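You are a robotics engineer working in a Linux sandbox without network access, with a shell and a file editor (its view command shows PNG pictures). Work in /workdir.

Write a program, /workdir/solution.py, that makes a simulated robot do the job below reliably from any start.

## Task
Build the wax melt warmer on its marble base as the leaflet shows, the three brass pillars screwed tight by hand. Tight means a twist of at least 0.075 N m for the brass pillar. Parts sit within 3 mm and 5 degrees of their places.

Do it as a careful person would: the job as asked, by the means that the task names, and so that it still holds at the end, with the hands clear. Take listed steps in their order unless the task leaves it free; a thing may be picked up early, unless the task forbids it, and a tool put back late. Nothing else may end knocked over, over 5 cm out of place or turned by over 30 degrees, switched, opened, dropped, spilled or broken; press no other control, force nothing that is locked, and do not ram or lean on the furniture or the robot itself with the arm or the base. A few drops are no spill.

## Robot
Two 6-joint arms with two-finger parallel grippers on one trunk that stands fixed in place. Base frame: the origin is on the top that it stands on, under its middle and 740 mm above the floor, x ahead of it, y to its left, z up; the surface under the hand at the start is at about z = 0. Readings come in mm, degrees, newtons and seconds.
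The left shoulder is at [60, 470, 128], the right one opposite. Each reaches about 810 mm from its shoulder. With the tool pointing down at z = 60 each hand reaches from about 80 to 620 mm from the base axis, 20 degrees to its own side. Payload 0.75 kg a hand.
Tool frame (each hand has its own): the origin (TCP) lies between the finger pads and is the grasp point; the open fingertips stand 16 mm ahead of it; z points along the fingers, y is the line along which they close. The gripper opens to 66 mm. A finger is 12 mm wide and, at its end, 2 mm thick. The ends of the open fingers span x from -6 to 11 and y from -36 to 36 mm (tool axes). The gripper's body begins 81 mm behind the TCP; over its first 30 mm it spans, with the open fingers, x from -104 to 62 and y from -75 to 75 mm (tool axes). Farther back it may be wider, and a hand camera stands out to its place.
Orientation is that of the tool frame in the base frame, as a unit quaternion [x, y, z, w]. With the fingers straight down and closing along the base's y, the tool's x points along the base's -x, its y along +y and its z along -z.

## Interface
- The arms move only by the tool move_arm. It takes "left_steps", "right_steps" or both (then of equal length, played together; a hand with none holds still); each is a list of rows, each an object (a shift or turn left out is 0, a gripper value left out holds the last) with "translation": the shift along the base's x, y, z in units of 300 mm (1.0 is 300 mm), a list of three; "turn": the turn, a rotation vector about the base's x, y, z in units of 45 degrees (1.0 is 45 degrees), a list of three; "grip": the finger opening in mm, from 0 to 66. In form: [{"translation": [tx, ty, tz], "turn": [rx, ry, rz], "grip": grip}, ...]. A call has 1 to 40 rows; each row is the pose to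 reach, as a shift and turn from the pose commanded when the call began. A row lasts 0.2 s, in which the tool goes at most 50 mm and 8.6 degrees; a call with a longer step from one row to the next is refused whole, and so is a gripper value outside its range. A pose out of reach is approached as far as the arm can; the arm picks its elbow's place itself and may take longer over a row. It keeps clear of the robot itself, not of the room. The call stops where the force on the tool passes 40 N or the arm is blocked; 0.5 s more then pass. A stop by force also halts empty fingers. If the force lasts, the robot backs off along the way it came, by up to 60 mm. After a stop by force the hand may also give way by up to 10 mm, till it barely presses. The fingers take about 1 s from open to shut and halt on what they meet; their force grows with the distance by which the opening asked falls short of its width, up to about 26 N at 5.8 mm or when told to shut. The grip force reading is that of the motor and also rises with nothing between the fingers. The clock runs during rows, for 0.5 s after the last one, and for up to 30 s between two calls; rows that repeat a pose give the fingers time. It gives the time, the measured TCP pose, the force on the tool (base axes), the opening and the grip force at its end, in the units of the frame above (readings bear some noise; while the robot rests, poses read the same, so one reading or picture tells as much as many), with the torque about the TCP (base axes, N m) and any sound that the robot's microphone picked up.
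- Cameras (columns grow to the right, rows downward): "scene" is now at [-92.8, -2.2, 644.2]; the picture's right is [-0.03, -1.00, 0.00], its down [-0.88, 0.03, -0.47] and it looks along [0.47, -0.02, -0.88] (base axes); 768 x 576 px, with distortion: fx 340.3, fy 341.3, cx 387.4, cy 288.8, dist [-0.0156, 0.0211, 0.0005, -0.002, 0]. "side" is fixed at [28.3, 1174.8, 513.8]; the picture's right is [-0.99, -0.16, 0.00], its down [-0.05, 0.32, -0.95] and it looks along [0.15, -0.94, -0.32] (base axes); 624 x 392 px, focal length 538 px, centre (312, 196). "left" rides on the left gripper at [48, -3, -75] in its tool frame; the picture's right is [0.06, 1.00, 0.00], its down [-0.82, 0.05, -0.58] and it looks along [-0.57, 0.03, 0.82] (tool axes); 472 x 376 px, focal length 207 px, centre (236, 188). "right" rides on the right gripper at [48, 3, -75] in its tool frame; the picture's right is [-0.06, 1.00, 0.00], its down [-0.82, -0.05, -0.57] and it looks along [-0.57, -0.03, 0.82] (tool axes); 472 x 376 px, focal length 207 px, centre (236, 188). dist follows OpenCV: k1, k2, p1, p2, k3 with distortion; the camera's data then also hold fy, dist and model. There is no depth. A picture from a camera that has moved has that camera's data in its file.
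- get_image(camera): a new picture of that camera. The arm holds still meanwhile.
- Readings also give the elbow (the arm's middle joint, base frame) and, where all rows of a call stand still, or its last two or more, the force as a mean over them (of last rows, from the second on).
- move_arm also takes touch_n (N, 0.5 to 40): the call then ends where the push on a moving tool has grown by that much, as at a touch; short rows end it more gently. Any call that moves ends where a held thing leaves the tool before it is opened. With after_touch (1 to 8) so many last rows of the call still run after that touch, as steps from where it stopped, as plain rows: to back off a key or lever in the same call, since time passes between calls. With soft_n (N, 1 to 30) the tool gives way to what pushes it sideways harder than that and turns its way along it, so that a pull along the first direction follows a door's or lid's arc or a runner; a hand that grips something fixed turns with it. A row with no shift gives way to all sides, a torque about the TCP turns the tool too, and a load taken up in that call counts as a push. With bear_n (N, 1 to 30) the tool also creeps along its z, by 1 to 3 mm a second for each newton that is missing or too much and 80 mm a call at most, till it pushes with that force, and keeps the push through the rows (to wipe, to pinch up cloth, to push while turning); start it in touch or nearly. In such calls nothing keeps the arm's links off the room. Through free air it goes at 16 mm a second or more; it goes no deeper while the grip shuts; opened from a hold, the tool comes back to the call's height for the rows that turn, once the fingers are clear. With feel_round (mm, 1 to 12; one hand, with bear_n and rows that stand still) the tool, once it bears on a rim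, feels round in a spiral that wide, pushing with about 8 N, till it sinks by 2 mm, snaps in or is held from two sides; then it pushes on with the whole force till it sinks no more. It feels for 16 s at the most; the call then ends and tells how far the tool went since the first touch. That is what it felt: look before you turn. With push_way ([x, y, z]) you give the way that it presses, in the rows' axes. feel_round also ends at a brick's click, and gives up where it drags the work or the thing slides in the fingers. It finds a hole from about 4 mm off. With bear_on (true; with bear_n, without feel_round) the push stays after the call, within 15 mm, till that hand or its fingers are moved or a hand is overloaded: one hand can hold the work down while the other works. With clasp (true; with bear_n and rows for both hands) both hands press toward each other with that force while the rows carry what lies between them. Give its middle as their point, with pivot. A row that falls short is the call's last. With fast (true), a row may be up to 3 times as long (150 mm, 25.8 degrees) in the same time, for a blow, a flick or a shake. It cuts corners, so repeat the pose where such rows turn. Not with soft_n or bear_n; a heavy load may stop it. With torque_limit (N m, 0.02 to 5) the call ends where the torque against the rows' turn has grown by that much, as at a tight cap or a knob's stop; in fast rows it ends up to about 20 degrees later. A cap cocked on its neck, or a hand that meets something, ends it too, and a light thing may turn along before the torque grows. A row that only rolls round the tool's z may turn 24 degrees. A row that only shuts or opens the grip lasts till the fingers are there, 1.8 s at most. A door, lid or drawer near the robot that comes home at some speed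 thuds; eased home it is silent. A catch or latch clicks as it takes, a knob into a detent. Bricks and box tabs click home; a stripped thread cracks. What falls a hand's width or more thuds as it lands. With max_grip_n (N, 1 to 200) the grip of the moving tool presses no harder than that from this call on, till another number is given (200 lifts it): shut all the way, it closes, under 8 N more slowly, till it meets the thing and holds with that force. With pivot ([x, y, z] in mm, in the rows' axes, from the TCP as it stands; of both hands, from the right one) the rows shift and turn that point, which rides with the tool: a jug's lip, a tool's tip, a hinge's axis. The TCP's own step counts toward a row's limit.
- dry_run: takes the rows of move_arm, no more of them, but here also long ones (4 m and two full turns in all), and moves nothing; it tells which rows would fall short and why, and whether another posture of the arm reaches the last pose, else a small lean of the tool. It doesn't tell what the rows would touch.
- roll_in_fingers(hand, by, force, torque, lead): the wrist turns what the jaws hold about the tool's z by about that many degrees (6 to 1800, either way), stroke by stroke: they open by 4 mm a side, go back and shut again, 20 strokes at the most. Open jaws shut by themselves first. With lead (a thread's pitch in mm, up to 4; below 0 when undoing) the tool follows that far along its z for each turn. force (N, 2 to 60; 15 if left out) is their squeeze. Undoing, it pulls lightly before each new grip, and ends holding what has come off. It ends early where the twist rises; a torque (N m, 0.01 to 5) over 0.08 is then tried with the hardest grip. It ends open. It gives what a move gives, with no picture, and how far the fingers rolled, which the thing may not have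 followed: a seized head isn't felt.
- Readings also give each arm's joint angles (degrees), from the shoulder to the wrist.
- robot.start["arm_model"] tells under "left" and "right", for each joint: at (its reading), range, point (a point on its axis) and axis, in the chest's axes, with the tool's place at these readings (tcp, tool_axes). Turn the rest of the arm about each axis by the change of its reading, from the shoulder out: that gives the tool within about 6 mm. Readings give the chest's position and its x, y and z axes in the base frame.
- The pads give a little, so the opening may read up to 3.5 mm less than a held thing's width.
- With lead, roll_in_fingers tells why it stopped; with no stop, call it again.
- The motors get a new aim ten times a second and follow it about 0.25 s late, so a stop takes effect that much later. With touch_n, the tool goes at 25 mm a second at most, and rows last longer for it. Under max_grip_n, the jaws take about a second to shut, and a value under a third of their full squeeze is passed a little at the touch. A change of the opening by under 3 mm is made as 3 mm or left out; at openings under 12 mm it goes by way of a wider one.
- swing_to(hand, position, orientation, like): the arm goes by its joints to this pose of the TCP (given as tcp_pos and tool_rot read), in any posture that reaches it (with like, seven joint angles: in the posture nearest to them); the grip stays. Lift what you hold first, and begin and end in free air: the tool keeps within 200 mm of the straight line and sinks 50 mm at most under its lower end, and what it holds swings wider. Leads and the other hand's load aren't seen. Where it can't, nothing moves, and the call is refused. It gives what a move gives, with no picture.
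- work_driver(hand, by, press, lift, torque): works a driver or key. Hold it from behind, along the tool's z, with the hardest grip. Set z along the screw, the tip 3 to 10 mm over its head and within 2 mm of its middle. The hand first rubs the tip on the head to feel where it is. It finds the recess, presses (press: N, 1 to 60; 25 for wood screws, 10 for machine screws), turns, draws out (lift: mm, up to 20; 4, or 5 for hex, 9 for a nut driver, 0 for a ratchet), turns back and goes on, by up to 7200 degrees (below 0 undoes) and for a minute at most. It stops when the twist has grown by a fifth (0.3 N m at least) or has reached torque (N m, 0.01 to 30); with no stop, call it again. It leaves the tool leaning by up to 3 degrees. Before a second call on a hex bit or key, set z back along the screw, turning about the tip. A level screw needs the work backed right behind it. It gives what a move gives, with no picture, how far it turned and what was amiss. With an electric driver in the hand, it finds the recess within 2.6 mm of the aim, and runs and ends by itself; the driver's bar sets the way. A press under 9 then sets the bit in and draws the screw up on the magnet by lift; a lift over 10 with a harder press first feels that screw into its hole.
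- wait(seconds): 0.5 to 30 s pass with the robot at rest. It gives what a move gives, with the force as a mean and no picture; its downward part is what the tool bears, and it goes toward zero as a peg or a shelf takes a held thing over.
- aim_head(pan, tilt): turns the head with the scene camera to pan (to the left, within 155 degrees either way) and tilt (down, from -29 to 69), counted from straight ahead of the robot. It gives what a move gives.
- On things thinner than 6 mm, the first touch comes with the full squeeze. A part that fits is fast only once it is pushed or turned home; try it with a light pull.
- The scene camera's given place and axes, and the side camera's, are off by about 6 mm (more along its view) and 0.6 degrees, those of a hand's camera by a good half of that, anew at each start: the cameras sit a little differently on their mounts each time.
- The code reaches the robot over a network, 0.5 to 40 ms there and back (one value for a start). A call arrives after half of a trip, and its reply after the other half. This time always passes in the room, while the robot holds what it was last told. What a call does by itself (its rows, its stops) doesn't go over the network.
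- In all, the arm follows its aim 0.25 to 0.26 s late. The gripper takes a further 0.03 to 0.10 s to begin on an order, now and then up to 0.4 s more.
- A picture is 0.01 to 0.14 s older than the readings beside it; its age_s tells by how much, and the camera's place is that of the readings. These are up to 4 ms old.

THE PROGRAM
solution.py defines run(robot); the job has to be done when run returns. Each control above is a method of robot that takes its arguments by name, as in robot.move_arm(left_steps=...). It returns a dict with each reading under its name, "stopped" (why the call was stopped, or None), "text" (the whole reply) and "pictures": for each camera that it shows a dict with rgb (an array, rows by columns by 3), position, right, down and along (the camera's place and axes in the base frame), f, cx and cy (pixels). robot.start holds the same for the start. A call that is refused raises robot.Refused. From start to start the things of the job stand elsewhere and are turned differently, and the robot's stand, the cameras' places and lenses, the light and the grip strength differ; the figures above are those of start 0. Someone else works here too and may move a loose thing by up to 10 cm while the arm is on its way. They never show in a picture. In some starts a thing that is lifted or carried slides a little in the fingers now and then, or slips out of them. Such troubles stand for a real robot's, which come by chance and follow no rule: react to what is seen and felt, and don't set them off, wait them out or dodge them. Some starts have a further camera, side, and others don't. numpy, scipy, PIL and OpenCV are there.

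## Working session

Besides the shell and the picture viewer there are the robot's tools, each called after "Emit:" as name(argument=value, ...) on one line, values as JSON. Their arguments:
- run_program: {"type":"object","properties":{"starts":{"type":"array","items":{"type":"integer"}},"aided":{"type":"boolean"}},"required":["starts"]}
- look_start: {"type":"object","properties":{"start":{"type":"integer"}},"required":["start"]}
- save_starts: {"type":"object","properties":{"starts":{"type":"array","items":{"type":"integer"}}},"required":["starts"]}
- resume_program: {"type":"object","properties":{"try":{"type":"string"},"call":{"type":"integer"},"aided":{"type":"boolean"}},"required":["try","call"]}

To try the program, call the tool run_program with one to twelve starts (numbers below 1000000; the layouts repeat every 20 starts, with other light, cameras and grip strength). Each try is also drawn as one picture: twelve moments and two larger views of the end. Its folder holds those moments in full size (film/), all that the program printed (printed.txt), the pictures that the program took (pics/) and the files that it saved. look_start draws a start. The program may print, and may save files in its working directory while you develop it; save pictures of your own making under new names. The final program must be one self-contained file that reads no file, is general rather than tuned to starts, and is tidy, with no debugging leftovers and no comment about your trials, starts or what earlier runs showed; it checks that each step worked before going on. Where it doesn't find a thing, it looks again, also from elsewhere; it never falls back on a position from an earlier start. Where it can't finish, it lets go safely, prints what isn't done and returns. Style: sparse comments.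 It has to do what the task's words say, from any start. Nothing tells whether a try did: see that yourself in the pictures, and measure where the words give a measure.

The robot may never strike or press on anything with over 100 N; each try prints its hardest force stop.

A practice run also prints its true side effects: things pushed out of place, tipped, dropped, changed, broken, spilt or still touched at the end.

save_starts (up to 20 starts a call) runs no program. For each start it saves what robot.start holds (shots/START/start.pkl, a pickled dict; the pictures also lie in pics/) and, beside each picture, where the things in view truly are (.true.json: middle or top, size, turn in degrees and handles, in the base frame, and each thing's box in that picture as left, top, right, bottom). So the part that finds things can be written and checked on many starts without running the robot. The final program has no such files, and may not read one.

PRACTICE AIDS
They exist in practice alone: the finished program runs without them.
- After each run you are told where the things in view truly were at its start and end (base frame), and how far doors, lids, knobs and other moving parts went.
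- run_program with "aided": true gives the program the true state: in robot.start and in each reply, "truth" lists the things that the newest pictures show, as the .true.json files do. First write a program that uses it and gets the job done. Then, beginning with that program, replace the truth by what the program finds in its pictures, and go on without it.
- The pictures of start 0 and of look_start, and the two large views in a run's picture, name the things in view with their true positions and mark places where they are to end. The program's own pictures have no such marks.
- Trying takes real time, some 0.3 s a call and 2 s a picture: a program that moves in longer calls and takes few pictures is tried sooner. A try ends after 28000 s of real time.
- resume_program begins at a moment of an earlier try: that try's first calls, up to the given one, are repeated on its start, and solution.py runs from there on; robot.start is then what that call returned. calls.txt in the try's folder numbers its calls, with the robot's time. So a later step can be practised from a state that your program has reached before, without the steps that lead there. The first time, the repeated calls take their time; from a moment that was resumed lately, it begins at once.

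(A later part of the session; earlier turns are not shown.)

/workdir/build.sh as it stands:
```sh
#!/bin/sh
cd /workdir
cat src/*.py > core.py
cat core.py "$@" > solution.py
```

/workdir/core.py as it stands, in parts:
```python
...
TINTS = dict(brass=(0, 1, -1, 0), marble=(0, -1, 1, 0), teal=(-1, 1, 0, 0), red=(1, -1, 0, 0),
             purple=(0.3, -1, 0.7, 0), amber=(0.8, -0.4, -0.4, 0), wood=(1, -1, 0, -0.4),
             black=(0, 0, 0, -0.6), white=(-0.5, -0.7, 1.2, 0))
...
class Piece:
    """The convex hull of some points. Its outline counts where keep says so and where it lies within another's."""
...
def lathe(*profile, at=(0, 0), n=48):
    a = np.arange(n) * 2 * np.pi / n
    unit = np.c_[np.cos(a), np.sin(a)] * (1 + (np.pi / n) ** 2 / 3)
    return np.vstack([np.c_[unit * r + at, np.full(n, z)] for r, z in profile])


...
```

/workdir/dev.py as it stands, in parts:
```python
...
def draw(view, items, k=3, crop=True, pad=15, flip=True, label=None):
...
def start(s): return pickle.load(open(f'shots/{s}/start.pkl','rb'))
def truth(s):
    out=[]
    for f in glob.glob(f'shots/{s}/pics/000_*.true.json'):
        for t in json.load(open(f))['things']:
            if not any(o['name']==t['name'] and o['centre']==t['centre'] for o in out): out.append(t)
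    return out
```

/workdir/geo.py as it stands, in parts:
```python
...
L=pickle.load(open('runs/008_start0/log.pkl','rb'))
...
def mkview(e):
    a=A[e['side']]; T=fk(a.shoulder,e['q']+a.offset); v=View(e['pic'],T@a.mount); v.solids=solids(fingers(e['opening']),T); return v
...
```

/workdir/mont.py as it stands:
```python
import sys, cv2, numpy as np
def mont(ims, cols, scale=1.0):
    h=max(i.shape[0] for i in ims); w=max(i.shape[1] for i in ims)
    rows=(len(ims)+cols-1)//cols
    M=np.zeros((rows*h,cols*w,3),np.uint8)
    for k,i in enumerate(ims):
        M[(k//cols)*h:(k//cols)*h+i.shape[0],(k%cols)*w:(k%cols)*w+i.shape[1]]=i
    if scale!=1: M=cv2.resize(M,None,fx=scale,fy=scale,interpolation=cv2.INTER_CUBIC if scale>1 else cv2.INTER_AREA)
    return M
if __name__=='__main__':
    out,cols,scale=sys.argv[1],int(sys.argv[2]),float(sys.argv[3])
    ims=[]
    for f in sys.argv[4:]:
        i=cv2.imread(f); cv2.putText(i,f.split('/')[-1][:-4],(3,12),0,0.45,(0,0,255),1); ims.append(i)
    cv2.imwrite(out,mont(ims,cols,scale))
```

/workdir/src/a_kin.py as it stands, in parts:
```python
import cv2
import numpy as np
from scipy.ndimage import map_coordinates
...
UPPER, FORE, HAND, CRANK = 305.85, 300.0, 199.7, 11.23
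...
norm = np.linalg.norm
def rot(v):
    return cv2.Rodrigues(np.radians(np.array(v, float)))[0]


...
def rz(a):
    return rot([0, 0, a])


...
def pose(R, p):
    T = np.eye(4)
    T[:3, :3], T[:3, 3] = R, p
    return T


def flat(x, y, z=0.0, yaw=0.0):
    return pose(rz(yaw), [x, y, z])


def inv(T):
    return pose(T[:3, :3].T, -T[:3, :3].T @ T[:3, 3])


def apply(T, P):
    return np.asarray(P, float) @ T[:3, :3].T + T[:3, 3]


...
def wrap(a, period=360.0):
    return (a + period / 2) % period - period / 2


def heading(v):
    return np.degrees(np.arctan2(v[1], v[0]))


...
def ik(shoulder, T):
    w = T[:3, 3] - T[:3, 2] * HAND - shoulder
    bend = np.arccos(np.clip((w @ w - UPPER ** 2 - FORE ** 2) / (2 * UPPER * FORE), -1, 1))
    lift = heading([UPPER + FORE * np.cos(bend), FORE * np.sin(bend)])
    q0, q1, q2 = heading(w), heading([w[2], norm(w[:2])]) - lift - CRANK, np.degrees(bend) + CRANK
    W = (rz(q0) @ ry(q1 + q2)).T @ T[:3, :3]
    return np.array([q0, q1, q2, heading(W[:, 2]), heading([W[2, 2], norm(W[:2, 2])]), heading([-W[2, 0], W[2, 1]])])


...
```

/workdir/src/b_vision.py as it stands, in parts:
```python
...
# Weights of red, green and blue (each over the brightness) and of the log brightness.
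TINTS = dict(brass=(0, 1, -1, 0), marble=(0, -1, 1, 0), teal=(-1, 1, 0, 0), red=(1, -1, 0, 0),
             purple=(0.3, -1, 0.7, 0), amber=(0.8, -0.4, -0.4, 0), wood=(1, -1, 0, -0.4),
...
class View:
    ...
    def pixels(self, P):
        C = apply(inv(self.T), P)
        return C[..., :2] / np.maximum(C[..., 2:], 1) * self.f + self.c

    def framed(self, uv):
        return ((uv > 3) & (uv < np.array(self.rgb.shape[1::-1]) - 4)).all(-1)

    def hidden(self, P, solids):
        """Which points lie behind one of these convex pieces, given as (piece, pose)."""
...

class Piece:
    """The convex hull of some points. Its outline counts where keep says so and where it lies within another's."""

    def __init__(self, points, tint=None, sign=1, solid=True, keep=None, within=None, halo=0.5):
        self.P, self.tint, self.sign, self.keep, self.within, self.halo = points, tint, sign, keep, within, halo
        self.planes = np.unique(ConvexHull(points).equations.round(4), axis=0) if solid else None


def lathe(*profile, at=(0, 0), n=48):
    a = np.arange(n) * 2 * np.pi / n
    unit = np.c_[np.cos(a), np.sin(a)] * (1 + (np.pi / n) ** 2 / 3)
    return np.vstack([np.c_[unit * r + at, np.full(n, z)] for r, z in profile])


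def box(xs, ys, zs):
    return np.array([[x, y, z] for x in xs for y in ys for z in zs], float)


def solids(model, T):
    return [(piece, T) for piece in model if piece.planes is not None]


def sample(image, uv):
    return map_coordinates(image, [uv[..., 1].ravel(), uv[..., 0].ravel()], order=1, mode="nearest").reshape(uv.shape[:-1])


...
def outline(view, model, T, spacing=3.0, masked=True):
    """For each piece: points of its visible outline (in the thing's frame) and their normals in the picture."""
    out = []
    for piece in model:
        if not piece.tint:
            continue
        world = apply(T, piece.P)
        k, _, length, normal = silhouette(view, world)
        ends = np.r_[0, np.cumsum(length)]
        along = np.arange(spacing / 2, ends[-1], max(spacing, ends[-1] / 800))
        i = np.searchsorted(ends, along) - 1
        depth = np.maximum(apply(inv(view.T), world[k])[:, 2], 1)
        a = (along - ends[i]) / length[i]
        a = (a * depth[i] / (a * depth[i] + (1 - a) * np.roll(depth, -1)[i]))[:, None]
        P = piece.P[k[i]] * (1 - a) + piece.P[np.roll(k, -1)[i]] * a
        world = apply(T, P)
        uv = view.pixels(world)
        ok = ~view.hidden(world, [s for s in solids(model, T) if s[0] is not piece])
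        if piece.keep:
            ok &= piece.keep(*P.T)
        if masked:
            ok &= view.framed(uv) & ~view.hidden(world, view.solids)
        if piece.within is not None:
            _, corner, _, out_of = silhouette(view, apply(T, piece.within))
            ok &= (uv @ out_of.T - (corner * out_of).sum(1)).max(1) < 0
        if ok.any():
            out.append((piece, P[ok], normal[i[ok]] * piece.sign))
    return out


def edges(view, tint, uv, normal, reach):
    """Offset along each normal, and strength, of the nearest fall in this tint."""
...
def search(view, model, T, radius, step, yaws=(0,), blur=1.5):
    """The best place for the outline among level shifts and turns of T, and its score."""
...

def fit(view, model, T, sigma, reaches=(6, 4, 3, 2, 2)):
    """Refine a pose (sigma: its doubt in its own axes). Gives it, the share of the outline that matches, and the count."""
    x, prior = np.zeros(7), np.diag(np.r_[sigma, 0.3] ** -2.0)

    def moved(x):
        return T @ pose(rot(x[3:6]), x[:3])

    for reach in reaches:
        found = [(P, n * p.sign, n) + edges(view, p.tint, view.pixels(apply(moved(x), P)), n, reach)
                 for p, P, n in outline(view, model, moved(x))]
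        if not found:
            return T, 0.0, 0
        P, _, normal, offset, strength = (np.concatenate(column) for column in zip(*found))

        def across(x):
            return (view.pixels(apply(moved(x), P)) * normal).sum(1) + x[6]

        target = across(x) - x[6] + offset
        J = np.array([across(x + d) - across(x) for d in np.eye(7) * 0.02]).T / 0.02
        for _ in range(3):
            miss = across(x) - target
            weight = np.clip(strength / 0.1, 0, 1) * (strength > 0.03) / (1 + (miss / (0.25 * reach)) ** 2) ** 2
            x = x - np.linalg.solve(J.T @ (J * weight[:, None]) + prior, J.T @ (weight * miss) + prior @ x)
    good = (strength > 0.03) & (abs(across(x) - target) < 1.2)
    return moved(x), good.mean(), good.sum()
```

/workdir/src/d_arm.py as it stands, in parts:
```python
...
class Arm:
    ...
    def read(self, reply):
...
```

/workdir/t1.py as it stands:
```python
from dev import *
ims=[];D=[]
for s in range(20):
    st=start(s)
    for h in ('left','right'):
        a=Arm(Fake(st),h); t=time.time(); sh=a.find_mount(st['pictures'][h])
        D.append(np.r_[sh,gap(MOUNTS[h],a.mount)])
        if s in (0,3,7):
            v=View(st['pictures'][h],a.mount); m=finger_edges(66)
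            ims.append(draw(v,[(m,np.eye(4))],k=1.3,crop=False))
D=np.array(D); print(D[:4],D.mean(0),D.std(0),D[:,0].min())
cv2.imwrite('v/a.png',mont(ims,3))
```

View /workdir/v/a.png

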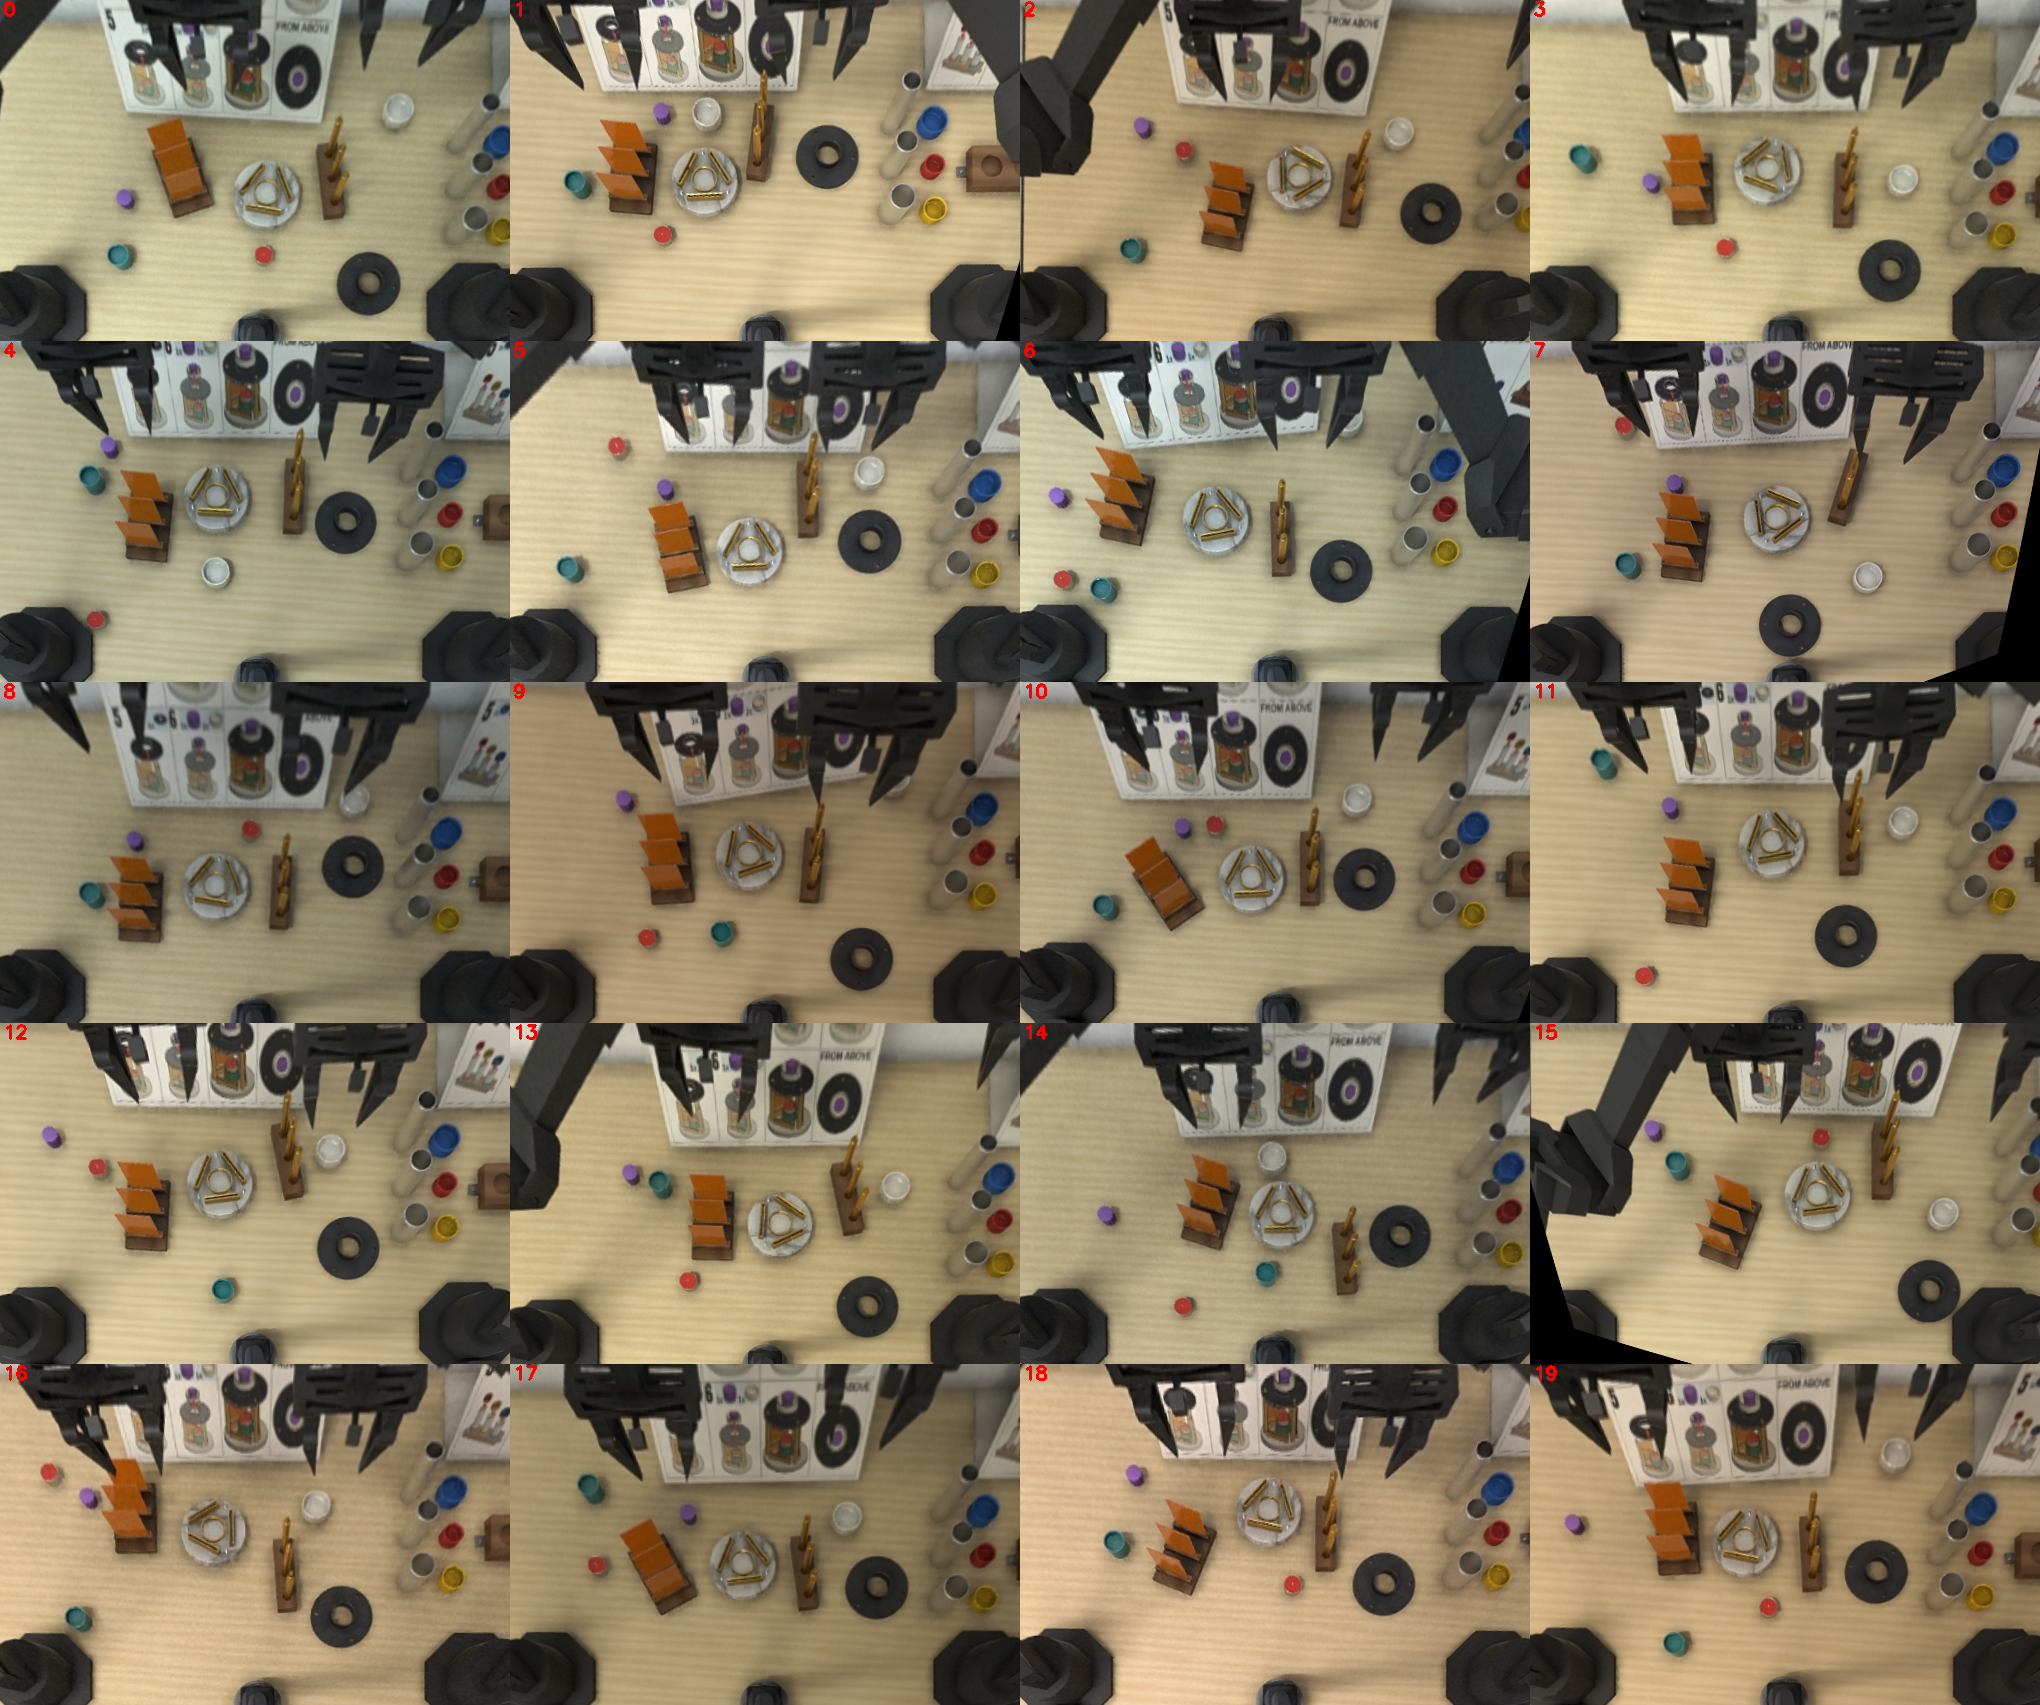

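```bash
cd /workdir && python - <<'EOF'
from dev import *
st=start(0)
for h in ('left','right'): print([ (j['at'],j['range']) for j in st['arm_model'][h]['joints']] if 'joints' in st['arm_model'][h] else st['arm_model'][h])
print([k for k in st])
print({k:v for k,v in st['pictures']['scene'].items() if k!='rgb'})
for s in range(0,20):
    t=[t for t in truth(s) if t['name']=='warmer leaflet']
    if t: print(t[0]['centre'],t[0]['yaw'],end='; ')
EOF
cat > t3.py <<'EOF'
from geo import *
TINTS['light']=(0,0,0,.6)
I=[]
def cross(v,T,items):
    im=draw(v,[([Piece(lathe((r,z),n=40),'black',solid=False)],T) for r,z in items],k=6,pad=6); return im
T=flat(180.2,289.6)
for i in (14,17,18): I.append(cross(mkview(L[i]),T,[(23,0),(19.7,26),(19.7,16)]))
T=flat(494.5,-312.7)
for i in (56,59,60): I.append(cross(mkview(L[i]),T,[(30,7),(27,22.5),(22,10)]))
cv2.imwrite('v/a.png',mont(I,3,.8))
EOF
python t3.py
```

```text
{'at': [54.27, 29.68, 0.0, 49.46, -0.02, 101.62, 54.17], 'range': [[-175.0, 175.0], [-104.0, 70.0], [0.0, 0.0], [2.0, 178.0], [-175.0, 175.0], [-105.0, 126.0], [-175.0, 175.0]], 'point': [[60.0, 470.0, -48.0], [60.0, 470.0, 0.0], [60.0, 470.0, 0.0], [177.0, 307.4, 231.2], [291.7, 148.0, 268.9], [349.0, 68.3, 287.7], [348.2, 69.4, 183.0]], 'axis': [[0.0, 0.0, -1.0], [0.8118, 0.584, 0.0], [0.0, 0.0, 0.0], [0.8118, 0.584, 0.0], [-0.5735, 0.7972, -0.1884], [0.8117, 0.584, 0.0003], [0.0075, -0.011, 0.9999]], 'slides': [False, False, False, False, False, False, False], 'tcp': [347.6, 70.4, 88.0], 'tool_axes': [[-1.0, 0.0008, 0.0068], [0.0009, 0.9999, 0.011], [-0.0067, 0.011, -0.9999]]}
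{'at': [49.8, 5.77, 0.0, 71.51, 0.11, 103.31, 49.75], 'range': [[-175.0, 175.0], [-104.0, 70.0], [0.0, 0.0], [2.0, 178.0], [-175.0, 175.0], [-105.0, 126.0], [-175.0, 175.0]], 'point': [[60.0, -470.0, -48.0], [60.0, -470.0, 0.0], [60.0, -470.0, 0.0], [117.7, -401.7, 292.5], [243.6, -252.7, 336.6], [306.6, -178.2, 358.6], [305.7, -178.9, 253.9]], 'axis': [[0.0, 0.0, 1.0], [-0.7638, 0.6454, 0.0], [0.0, 0.0, 0.0], [-0.7638, 0.6454, 0.0], [0.6296, 0.7451, 0.2202], [-0.7641, 0.6451, 0.0019], [-0.008, -0.0066, -0.9999]], 'slides': [False, False, False, False, False, False, False], 'tcp': [305.0, -179.5, 158.9], 'tool_axes': [[-1.0, -0.0005, 0.0073], [-0.0005, 1.0, -0.0066], [-0.0072, -0.0066, -1.0]]}
['stopped', 'text', 'time', 'left_tcp_pos', 'left_tool_rot', 'left_ft_force', 'left_wrist_torque', 'left_opening', 'left_gripper_force', 'left_joint angles', 'left_elbow', 'right_tcp_pos', 'right_tool_rot', 'right_ft_force', 'right_wrist_torque', 'right_opening', 'right_gripper_force', 'right_joint angles', 'right_elbow', 'chest position', 'chest axes', 'head pan, tilt', 'pictures', 'arm_model']
{'position': array([-92.8,  -2.2, 644.2]), 'right': array([-0.03, -1.  ,  0.  ]), 'down': array([-0.88,  0.03, -0.47]), 'along': array([ 0.47, -0.02, -0.88]), 'f': 340.3, 'cx': 387.4, 'cy': 288.8, 'fy': 341.3, 'dist': array([-0.02,  0.02,  0.  , -0.  ,  0.  ]), 'model': 'radial', 'age_s': 0.02}
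[578.0, 63.0, 133.0] -94.0; [600.0, 34.0, 133.0] -89.0; [597.0, 3.0, 133.0] -91.0; [620.0, 127.0, 133.0] -84.0; [637.0, 78.0, 133.0] -88.0; [607.0, 2.0, 133.0] -81.0; [599.0, -6.0, 133.0] -90.0; [586.0, 6.0, 133.0] -89.0; 
```

View /workdir/v/a.png

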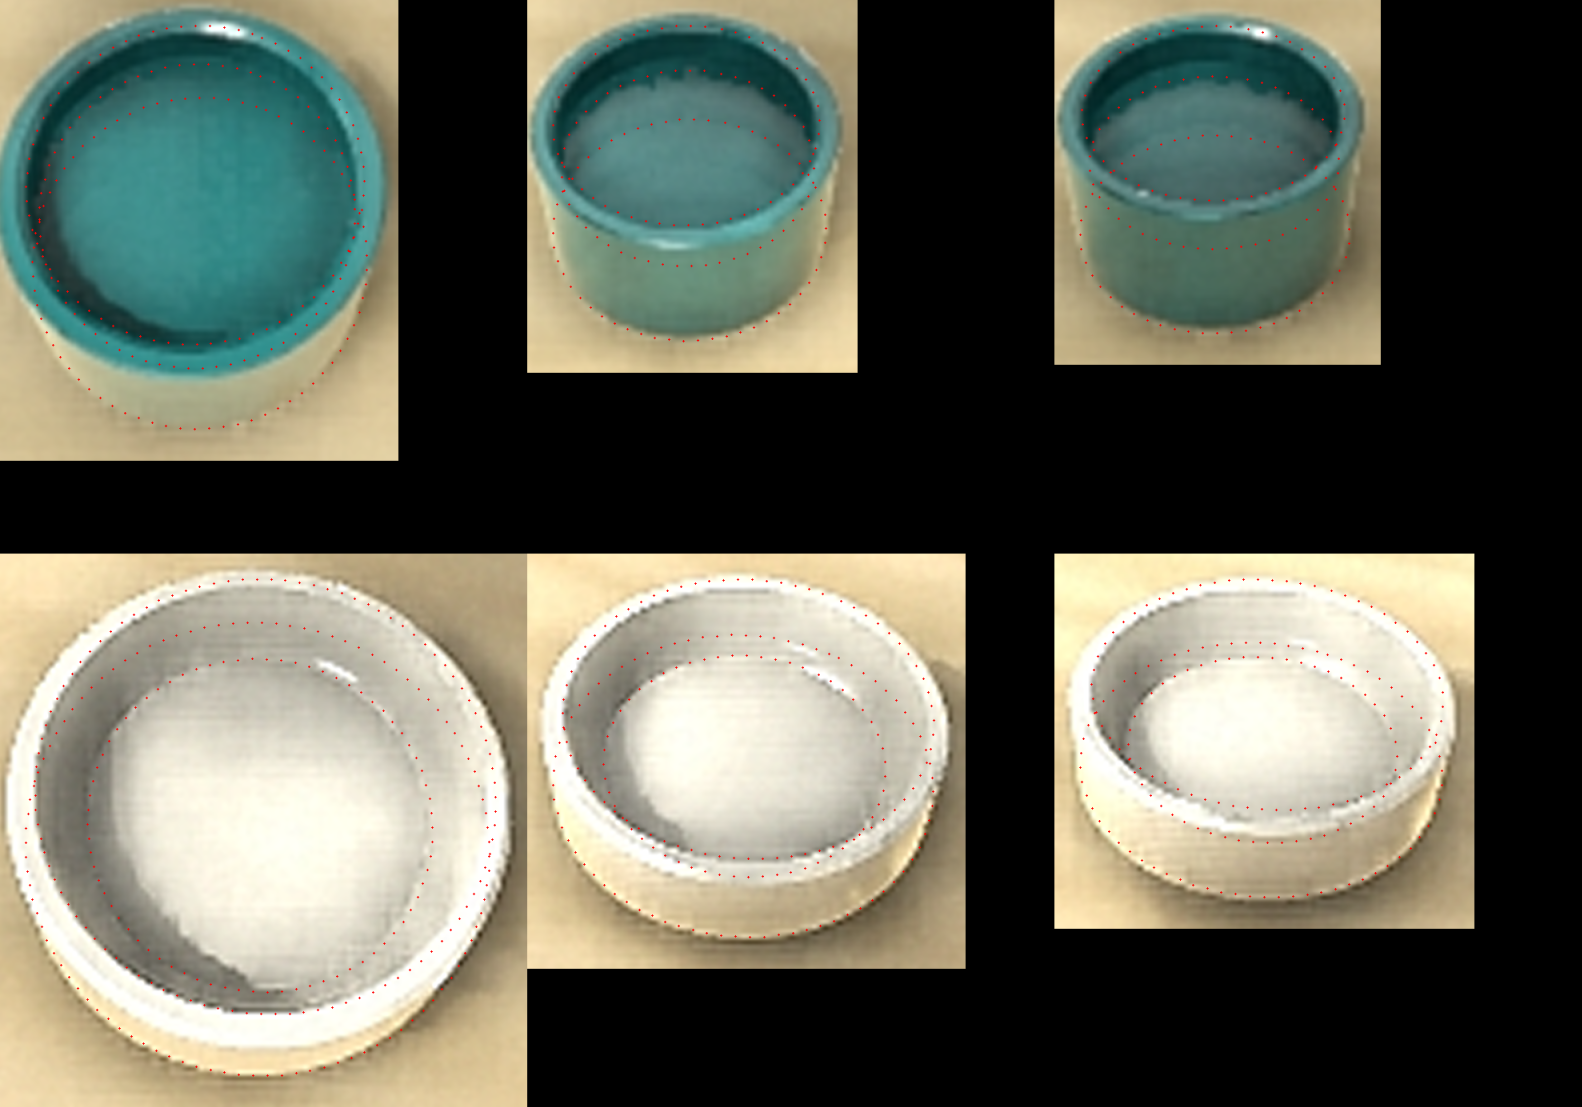

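```bash
cd /workdir && python - <<'EOF'
p='src/b_vision.py'; s=open(p).read()
a=s.index('class Piece:'); b=s.index('def lathe(')
s=s[:a]+'''class Piece:
    """The convex hull of some points. Its outline counts in a range of heights, and where it lies within another's."""

    def __init__(self, points, tint=None, sign=1, solid=True, heights=(-1e9, 1e9), within=None, halo=0.5):
        self.P, self.tint, self.sign, self.within, self.halo = points, tint, sign, within, halo
        self.heights = np.array(heights)
        self.planes = np.unique(ConvexHull(points).equations.round(4), axis=0) if solid else None

    def at(self, T):
        piece = copy.copy(self)
        piece.P, piece.heights = apply(T, self.P), self.heights + T[2, 3]
        piece.within = None if self.within is None else apply(T, self.within)
        piece.planes = None if self.planes is None else self.planes @ inv(T)
        return piece


'''+s[b:]
s=s.replace('''        ok = ~view.hidden(world, [s for s in solids(model, T) if s[0] is not piece])
        if piece.keep:
            ok &= piece.keep(*P.T)
''','''        ok = (P[:, 2] > piece.heights[0]) & (P[:, 2] < piece.heights[1])
        ok[ok] = ~view.hidden(world[ok], [s for s in solids(model, T) if s[0] is not piece])
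''')
s=s.replace('''def fit(view, model, T, sigma, reaches=(6, 4, 3, 2, 2)):
    """Refine a pose (sigma: its doubt in its own axes). Gives it, the share of the outline that matches, and the count."""
    x, prior = np.zeros(7), np.diag(np.r_[sigma, 0.3] ** -2.0)

    def moved(x):
        return T @ pose(rot(x[3:6]), x[:3])
''','''def fit(view, model, T, sigma, reaches=(6, 4, 3, 2, 2), frame=None):
    """Refine a pose whose doubt in a frame is sigma. Gives it, the share of the outline that matches, and the count."""
    x, prior = np.zeros(7), np.diag(np.r_[sigma, 0.3] ** -2.0)
    frame = T if frame is None else frame
    local = inv(frame) @ T

    def moved(x):
        return frame @ pose(rot(x[3:6]), x[:3]) @ local
''')
s=s.replace('''        found = [(P, n * p.sign, n) + edges(''','''        found = [(P, n) + edges(''').replace("P, _, normal, offset, strength =","P, normal, offset, strength =")
s=s.replace('teal=(-1, 1, 0, 0)','teal=(-1, 1.3, -0.3, 0)')
open(p,'w').write(s)
p='src/a_kin.py'; s=open(p).read()
s=s.replace("import cv2\n","import copy\n\nimport cv2\n")
s=s.replace("    bend = np.arccos(np.clip((w @ w - UPPER ** 2 - FORE ** 2) / (2 * UPPER * FORE), -1, 1))","    bend = np.arccos(np.clip((w @ w - UPPER ** 2 - FORE ** 2) / (2 * UPPER * FORE), -1, 0.98))")
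open(p,'w').write(s)
EOF
cat > src/c_models.py <<'EOF'


# ---- The things, each with its origin in the middle of its underside ----

DECK, SLOT_R, STUD_R = 18.0, 39.0, 56.0
THIRDS = (0, 120, 240)
RACK_PLACES = (-50, 0, 50)


def rim(r, z, tint, sign=1, at=(0, 0), n=48):
    return Piece(lathe((r, z), at=at, n=n), tint, sign, solid=False)


def sector(r0, r1, z0, z1, angle):
    return np.array([rz(angle + a) @ [r, 0, z] for a in (-15, 15) for r in (r0, r1 / np.cos(np.radians(15))) for z in (z0, z1)])


BASE = ([Piece(box((SLOT_R - 4.5, SLOT_R + 4.5), (-37, 37), (DECK, 30)) @ rz(a + 60).T, "brass") for a in THIRDS]
        + [Piece(lathe((26.75, DECK), (26.75, 23.2)), "brass", halo=-1.5),
           Piece(lathe((70, 0), (70, DECK - 1.3), (68.7, DECK)), "marble", halo=-1.5),
           Piece(lathe((24.6, 23.2)), "brass", -1, False, within=lathe((23.6, DECK)))])
HOLDER = [rim(22.5, 26, "teal"), Piece(lathe((23, 0), (23, 25.5)), halo=0.2)]
LIGHT = [rim(17.9, 16, "red"), Piece(lathe((19, 0), (19, 16)), halo=0.2)]
PILLAR = [Piece(lathe((6.5, 0), (6.5, 95), n=24), "brass", halo=1.0), Piece(lathe((3, 95), (3, 101), (1, 105), n=8))]
PANE = [Piece(box((-33.7, 33.7), (-1.5, 1.5), (0, 76)), "amber")]
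PLATE = ([Piece(lathe((68.2, 0), (68.2, 5.5)), "black", solid=False), rim(24.85, 16.5, "white", -1)]
         + [rim(3.9, 5.8, "white", -1, rz(a)[:2, 0] * STUD_R, 16) for a in THIRDS]
         + [Piece(sector(25.5, r, 0, z, a), halo=0) for r, z in ((67, 5), (27, 16.5)) for a in range(0, 360, 30)])
DISH = [rim(30, 21, "white"), Piece(lathe((24, 0), (30, 6.5), (30, 22)), halo=-0.5)]
WAX = [Piece(lathe((15.5, 0), (16.6, 17.6), (9, 20)), "purple")]
BLOCK = [Piece(box((-20.7, 20.7), (-74.8, 74.8), (0, 22)), "wood", halo=-1)]
STAND = ([Piece(box((-45, 45), (-75, 75), (0, 10)), "wood", halo=-1)]
         + [Piece(box((-40, 40), (y - 6, y + 6), (10, 24)), halo=0) for y in RACK_PLACES])
LEAFLET = [Piece(np.array([[x, y, z] for y in (-210, 210) for x, z in ((0, 0), (193, 265), (196, 263), (4, 0))]),
                 "white", heights=(-1, 70))]
FINGER = np.array([[17.09, 21.69, -31.04], [7.7, 0.66, 15.85], [-1.62, -0.07, 13.88], [-22.1, 5.66, -42.42],
                   [19, 45, -50], [19, 45, -66], [-30, 8, -66], [-30, 45, -66]])
ROBOT = ([Piece(lathe((105, 0), (105, 20), at=(60, y), n=12)) for y in (-470, 470)]
         + [Piece(lathe((70, 0), (70, 150), at=(60, y), n=12)) for y in (-470, 470)]
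         + [Piece(np.vstack([lathe((50, 0), (50, 80), n=12), lathe((25, 640), at=(-150, 0), n=12)]))])


def fingers(opening):
    return [Piece((FINGER + [0, opening / 2, 0]) * [1, side, 1], halo=1.0) for side in (1, -1)]


def finger_edges(opening):
    return [Piece(piece.P[:4], "black", solid=False, heights=(-25, 20)) for piece in fingers(opening)]


def hand_balls(opening):
    """Balls (x, y, z, radius) that cover the hand, in the tool frame."""
    finger = [(2, 2, 11, 5), (2, 5, 0, 8), (7, 11, -20, 9), (-9, 9, -20, 9), (10, 20, -45, 12), (-14, 18, -45, 12),
              (8, 28, -70, 14), (-14, 28, -70, 14)]
    balls = [(x, side * (y + opening / 2), z, r) for x, y, z, r in finger for side in (1, -1)]
    balls += [(x, y, -98, 18) for x in (-15, 15) for y in (-50, -25, 0, 25, 50)]
    return np.array(balls + [(48, 0, -78, 14), (-88, 10, -110, 19), (-88, -10, -110, 19), (-55, 0, -125, 22),
                             (0, 0, -145, 45), (0, 0, -200, 45)], float)


class Thing:
    """A thing that stands on the table, sits on another thing or is held by an arm."""

    def __init__(self, name, model, tint, size, period=None, width=0.0, grip=0.0, force=200):
        self.name, self.model, self.tint, self.size, self.period = name, model, tint, size, period
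        self.width, self.grip, self.force = width, grip, force
        self.height = max(piece.P[:, 2].max() for piece in model)
        self.parent, self.local, self.children = None, np.eye(4), []

    @property
    def T(self):
        return self.parent.T @ self.local if self.parent else self.local

    def put(self, T, parent=None):
        if self.parent:
            self.parent.children.remove(self)
        if parent:
            parent.children.append(self)
        self.parent, self.local = parent, inv(parent.T) @ T if parent else T

    def family(self):
        return [self] + [thing for child in self.children for thing in child.family()]

    def assembly(self):
        return self.model + [piece.at(child.local) for child in self.children for piece in child.assembly()]

    def root(self):
        return self.parent.root() if isinstance(self.parent, Thing) else self

    def yaws(self, step):
        return np.arange(0, self.period, step) if self.period else [0]
EOF
cat > src/e_scene.py <<'EOF'


# ---- The table as the head camera sees it ----

CELL = 3.0
TABLE = np.stack(np.meshgrid(np.arange(60, 720, CELL), np.arange(-560, 560, CELL), [0.0], indexing="ij"), -1)[:, :, 0]


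def find_leaflet(view):
    _, T = max((search(view, LEAFLET, flat(520, y), 150, 5, range(-16, 17, 4), blur=2.5) for y in (-100, 50, 200)),
               key=lambda found: found[0])
    return fit(view, LEAFLET, T, [10, 10, 0.1, 0.01, 0.01, 4])[0]


def find_on_table(view, thing):
    """The best match for a thing among the spots that have its colour and size, with its score."""
    P = TABLE + [0, 0, min(thing.height, 20)]
    tint = sample(view.tint(thing.tint), view.pixels(P)).astype(np.float32)
    width = thing.size / CELL
    spots = cv2.GaussianBlur(tint, (0, 0), 0.5 * width) - cv2.GaussianBlur(tint, (0, 0), 1.3 * width)
    peaks = np.argwhere(spots == cv2.dilate(spots, np.ones((13, 13))))
    peaks = peaks[~view.hidden(P[tuple(peaks.T)], view.solids) & view.framed(view.pixels(P[tuple(peaks.T)]))]
    model, best = thing.assembly(), (0.0, None)
    for peak in peaks[np.argsort(-spots[tuple(peaks.T)])[:6]]:
        start = flat(*P[tuple(peak)][:2])
        _, T = search(view, model, start, 45 if thing.period == 180 else 15, 3, thing.yaws(6))
        T = fit(view, model, T, [4, 4, 0.1, 0.01, 0.01, 4 if thing.period else 0.01], (3, 2, 2))[0]
        colour = np.clip(spots[tuple(peak)] / spots[tuple(peaks.T)].max(), 0, 1)
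        best = max(best, (search(view, model, T, 0, 1, blur=1.0)[0] * colour ** 0.3, T), key=lambda found: found[0])
    return best


def make_things():
    things = dict(base=Thing("marble base", BASE, "marble", 70, 120),
                  block=Thing("pillar block", BLOCK, "wood", 30, 180),
                  stand=Thing("pane stand", STAND, "wood", 55, 180),
                  holder=Thing("teal holder", HOLDER, "teal", 23, width=46, grip=26),
                  light=Thing("night light", LIGHT, "red", 18, width=38, grip=24.5, force=15),
                  plate=Thing("top plate", PLATE, "black", 68, 120, width=55.5, grip=23),
                  dish=Thing("melt dish", DISH, "white", 30, width=60, grip=25),
                  wax=Thing("wax melt", WAX, "purple", 17, width=33, grip=23.5, force=15))
    for y in RACK_PLACES:
        Thing("brass pillar", PILLAR, "brass", 8, width=14, grip=75).put(flat(0, y, 6), things["block"])
        Thing("amber pane", PANE, "amber", 30, 180, width=3, grip=62).put(flat(0, y, 10), things["stand"])
    return things
EOF
./build.sh /dev/null; python t1.py
cat > t5.py <<'EOF'
from dev import *
import sys
N=dict(base='marble warmer base',block='pillar block',stand='pane stand',holder='teal tealight holder',light='red night light',plate='black top plate',dish='white melt dish',wax='purple wax melt')
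for s in range(20):
    st=start(s); v=View(st['pictures']['scene']); tr={t['name']:t for t in truth(s)}; t0=time.time()
    Lf=find_leaflet(v); v.solids=solids(LEAFLET,Lf)+solids(ROBOT,np.eye(4))
    out=[]
    for k,th in make_things().items():
        sc,T=find_on_table(v,th); t=tr.get(N[k])
        if t is None: out.append(f'{k} ?{sc:.2f}'); continue
        d=np.linalg.norm(T[:2,3]-t['centre'][:2])
        dy=wrap(heading(T[:,0])-t['yaw']-(90 if th.period==120 else 0),th.period) if th.period else 0
        out.append(f'{k} {sc:.2f} {d:.0f}'+(f' {dy:.0f}' if th.period else '')+('!!' if d>25 else ''))
    lt=tr.get('warmer leaflet')
    print(s,' | '.join(out), (apply(Lf,[96,0,0])[:2]-lt['centre'][:2]).round() if lt else '',round(time.time()-t0))
EOF
python t5.py
```

```text
[[ 0.89 -1.59 -1.14 -0.54 -0.09 -0.2  -0.19]
 [ 0.96  1.38 -1.7  -0.96  0.23 -0.17 -0.11]
 [ 0.93 -0.63 -2.18 -0.27 -0.24 -0.12 -0.  ]
 [ 0.98  4.7  -3.25 -6.13  0.26  0.16  0.13]] [ 0.96  0.03 -0.2   0.04 -0.05 -0.02  0.02] [0.03 3.02 1.76 2.72 0.15 0.17 0.22] 0.8776978417266187
0 base 0.07 550 -13!! | block 0.72 9 1 | stand 0.63 52 1!! | holder 0.84 1 | light 0.92 4 | plate 0.25 452 -32!! | dish 0.87 234!! | wax 0.91 4 [9. 6.] 5
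1 base 0.12 483 -50!! | block 0.60 11 1 | stand 0.86 12 -0 | holder 0.74 11 | light 0.92 9 | plate 0.85 9 -0 | dish 0.71 469!! | wax 0.91 12  5
2 base 0.11 498 58!! | block ?0.62 | stand 0.83 7 -0 | holder 0.82 6 | light 0.89 14 | plate 0.71 22 -2 | dish 0.92 273!! | wax 0.89 8  5
3 base 0.11 501 -10!! | block 0.61 2 -0 | stand 0.76 2 0 | holder 0.73 7 | light 0.86 8 | plate 0.87 2 -0 | dish 0.93 222!! | wax 0.90 3 [ 1. -6.] 5
4 base 0.12 509 -10!! | block 0.62 14 -1 | stand 0.78 13 0 | holder 0.71 22 | light 0.93 14 | plate 0.77 13 -1 | dish 0.91 551!! | wax 0.91 17  5
5 base 0.12 30 10!! | block 0.63 1 -0 | stand 0.83 2 0 | holder 0.76 10 | light 0.77 811!! | plate 0.85 2 1 | dish 0.90 250!! | wax 0.88 3 [4. 5.] 4
6 base 0.16 499 -52!! | block 0.54 5 -0 | stand 0.90 5 -0 | holder 0.77 4 | light 0.92 1 | plate 0.87 2 -1 | dish 0.81 232!! | wax 0.91 7 [7. 4.] 5
7 base 0.13 493 60!! | block 0.59 18 0 | stand 0.85 20 1 | holder 0.78 26!! | light 0.76 34!! | plate 0.33 280 -14!! | dish 0.76 359!! | wax 0.90 22 [-17.  -2.] 6
8 base 0.12 497 -20!! | block 0.62 12 0 | stand 0.89 5 -0 | holder 0.73 10 | light 0.87 15 | plate 0.75 12 2 | dish 0.93 210!! | wax 0.86 6  5
9 base 0.12 501 -43!! | block 0.66 5 0 | stand 0.80 3 -0 | holder 0.80 11 | light 0.92 4 | plate 0.80 5 1 | dish 0.92 200!! | wax 0.90 4 [-4.  2.] 5
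10 base 0.13 492 -39!! | block 0.59 14 -1 | stand 0.62 41 0!! | holder 0.74 21 | light 0.83 16 | plate 0.86 9 -2 | dish 0.84 268!! | wax 0.90 17  5
11 base 0.12 488 -35!! | block 0.64 18 0 | stand 0.89 20 1 | holder 0.58 22 | light 0.92 19 | plate 0.86 16 1 | dish 0.89 203!! | wax 0.90 23  5
12 base 0.12 477 -26!! | block 0.64 12 2 | stand 0.84 9 1 | holder 0.89 4 | light 0.72 2 | plate 0.85 14 2 | dish 0.81 232!! | wax 0.89 10  5
13 base 0.12 463 59!! | block ?0.71 | stand 0.81 25 1!! | holder 0.79 33!! | light 0.87 26!! | plate 0.35 26 -9!! | dish 0.90 209!! | wax 0.87 29!! [-24.   6.] 5
14 base 0.11 472 60!! | block ?0.71 | stand 0.85 5 1 | holder 0.90 2 | light 0.89 3 | plate 0.83 11 -1 | dish 0.88 497!! | wax 0.90 3  5
15 base 0.12 488 -49!! | block ?0.54 | stand 0.92 2 0 | holder 0.72 5 | light 0.77 9 | plate 0.83 3 0 | dish 0.90 255!! | wax 0.89 4  5
16 base 0.14 518 5!! | block 0.65 12 0 | stand 0.70 15 0 | holder 0.77 20 | light 0.77 29!! | plate 0.84 9 1 | dish 0.87 292!! | wax 0.88 19  4
17 base 0.12 508 -49!! | block 0.66 3 1 | stand 0.64 45 0!! | holder 0.73 10 | light 0.73 12 | plate 0.82 2 -2 | dish 0.93 288!! | wax 0.89 4 [1. 8.] 4
18 base 0.13 490 -29!! | block 0.65 11 0 | stand 0.91 12 0 | holder 0.76 17 | light 0.90 14 | plate 0.78 10 -0 | dish 0.90 268!! | wax 0.88 14  5
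19 base 0.10 497 -37!! | block 0.62 4 -0 | stand 0.75 7 0 | holder 0.92 3 | light 0.84 3 | plate 0.77 4 -0 | dish 0.93 217!! | wax 0.87 6  4
```

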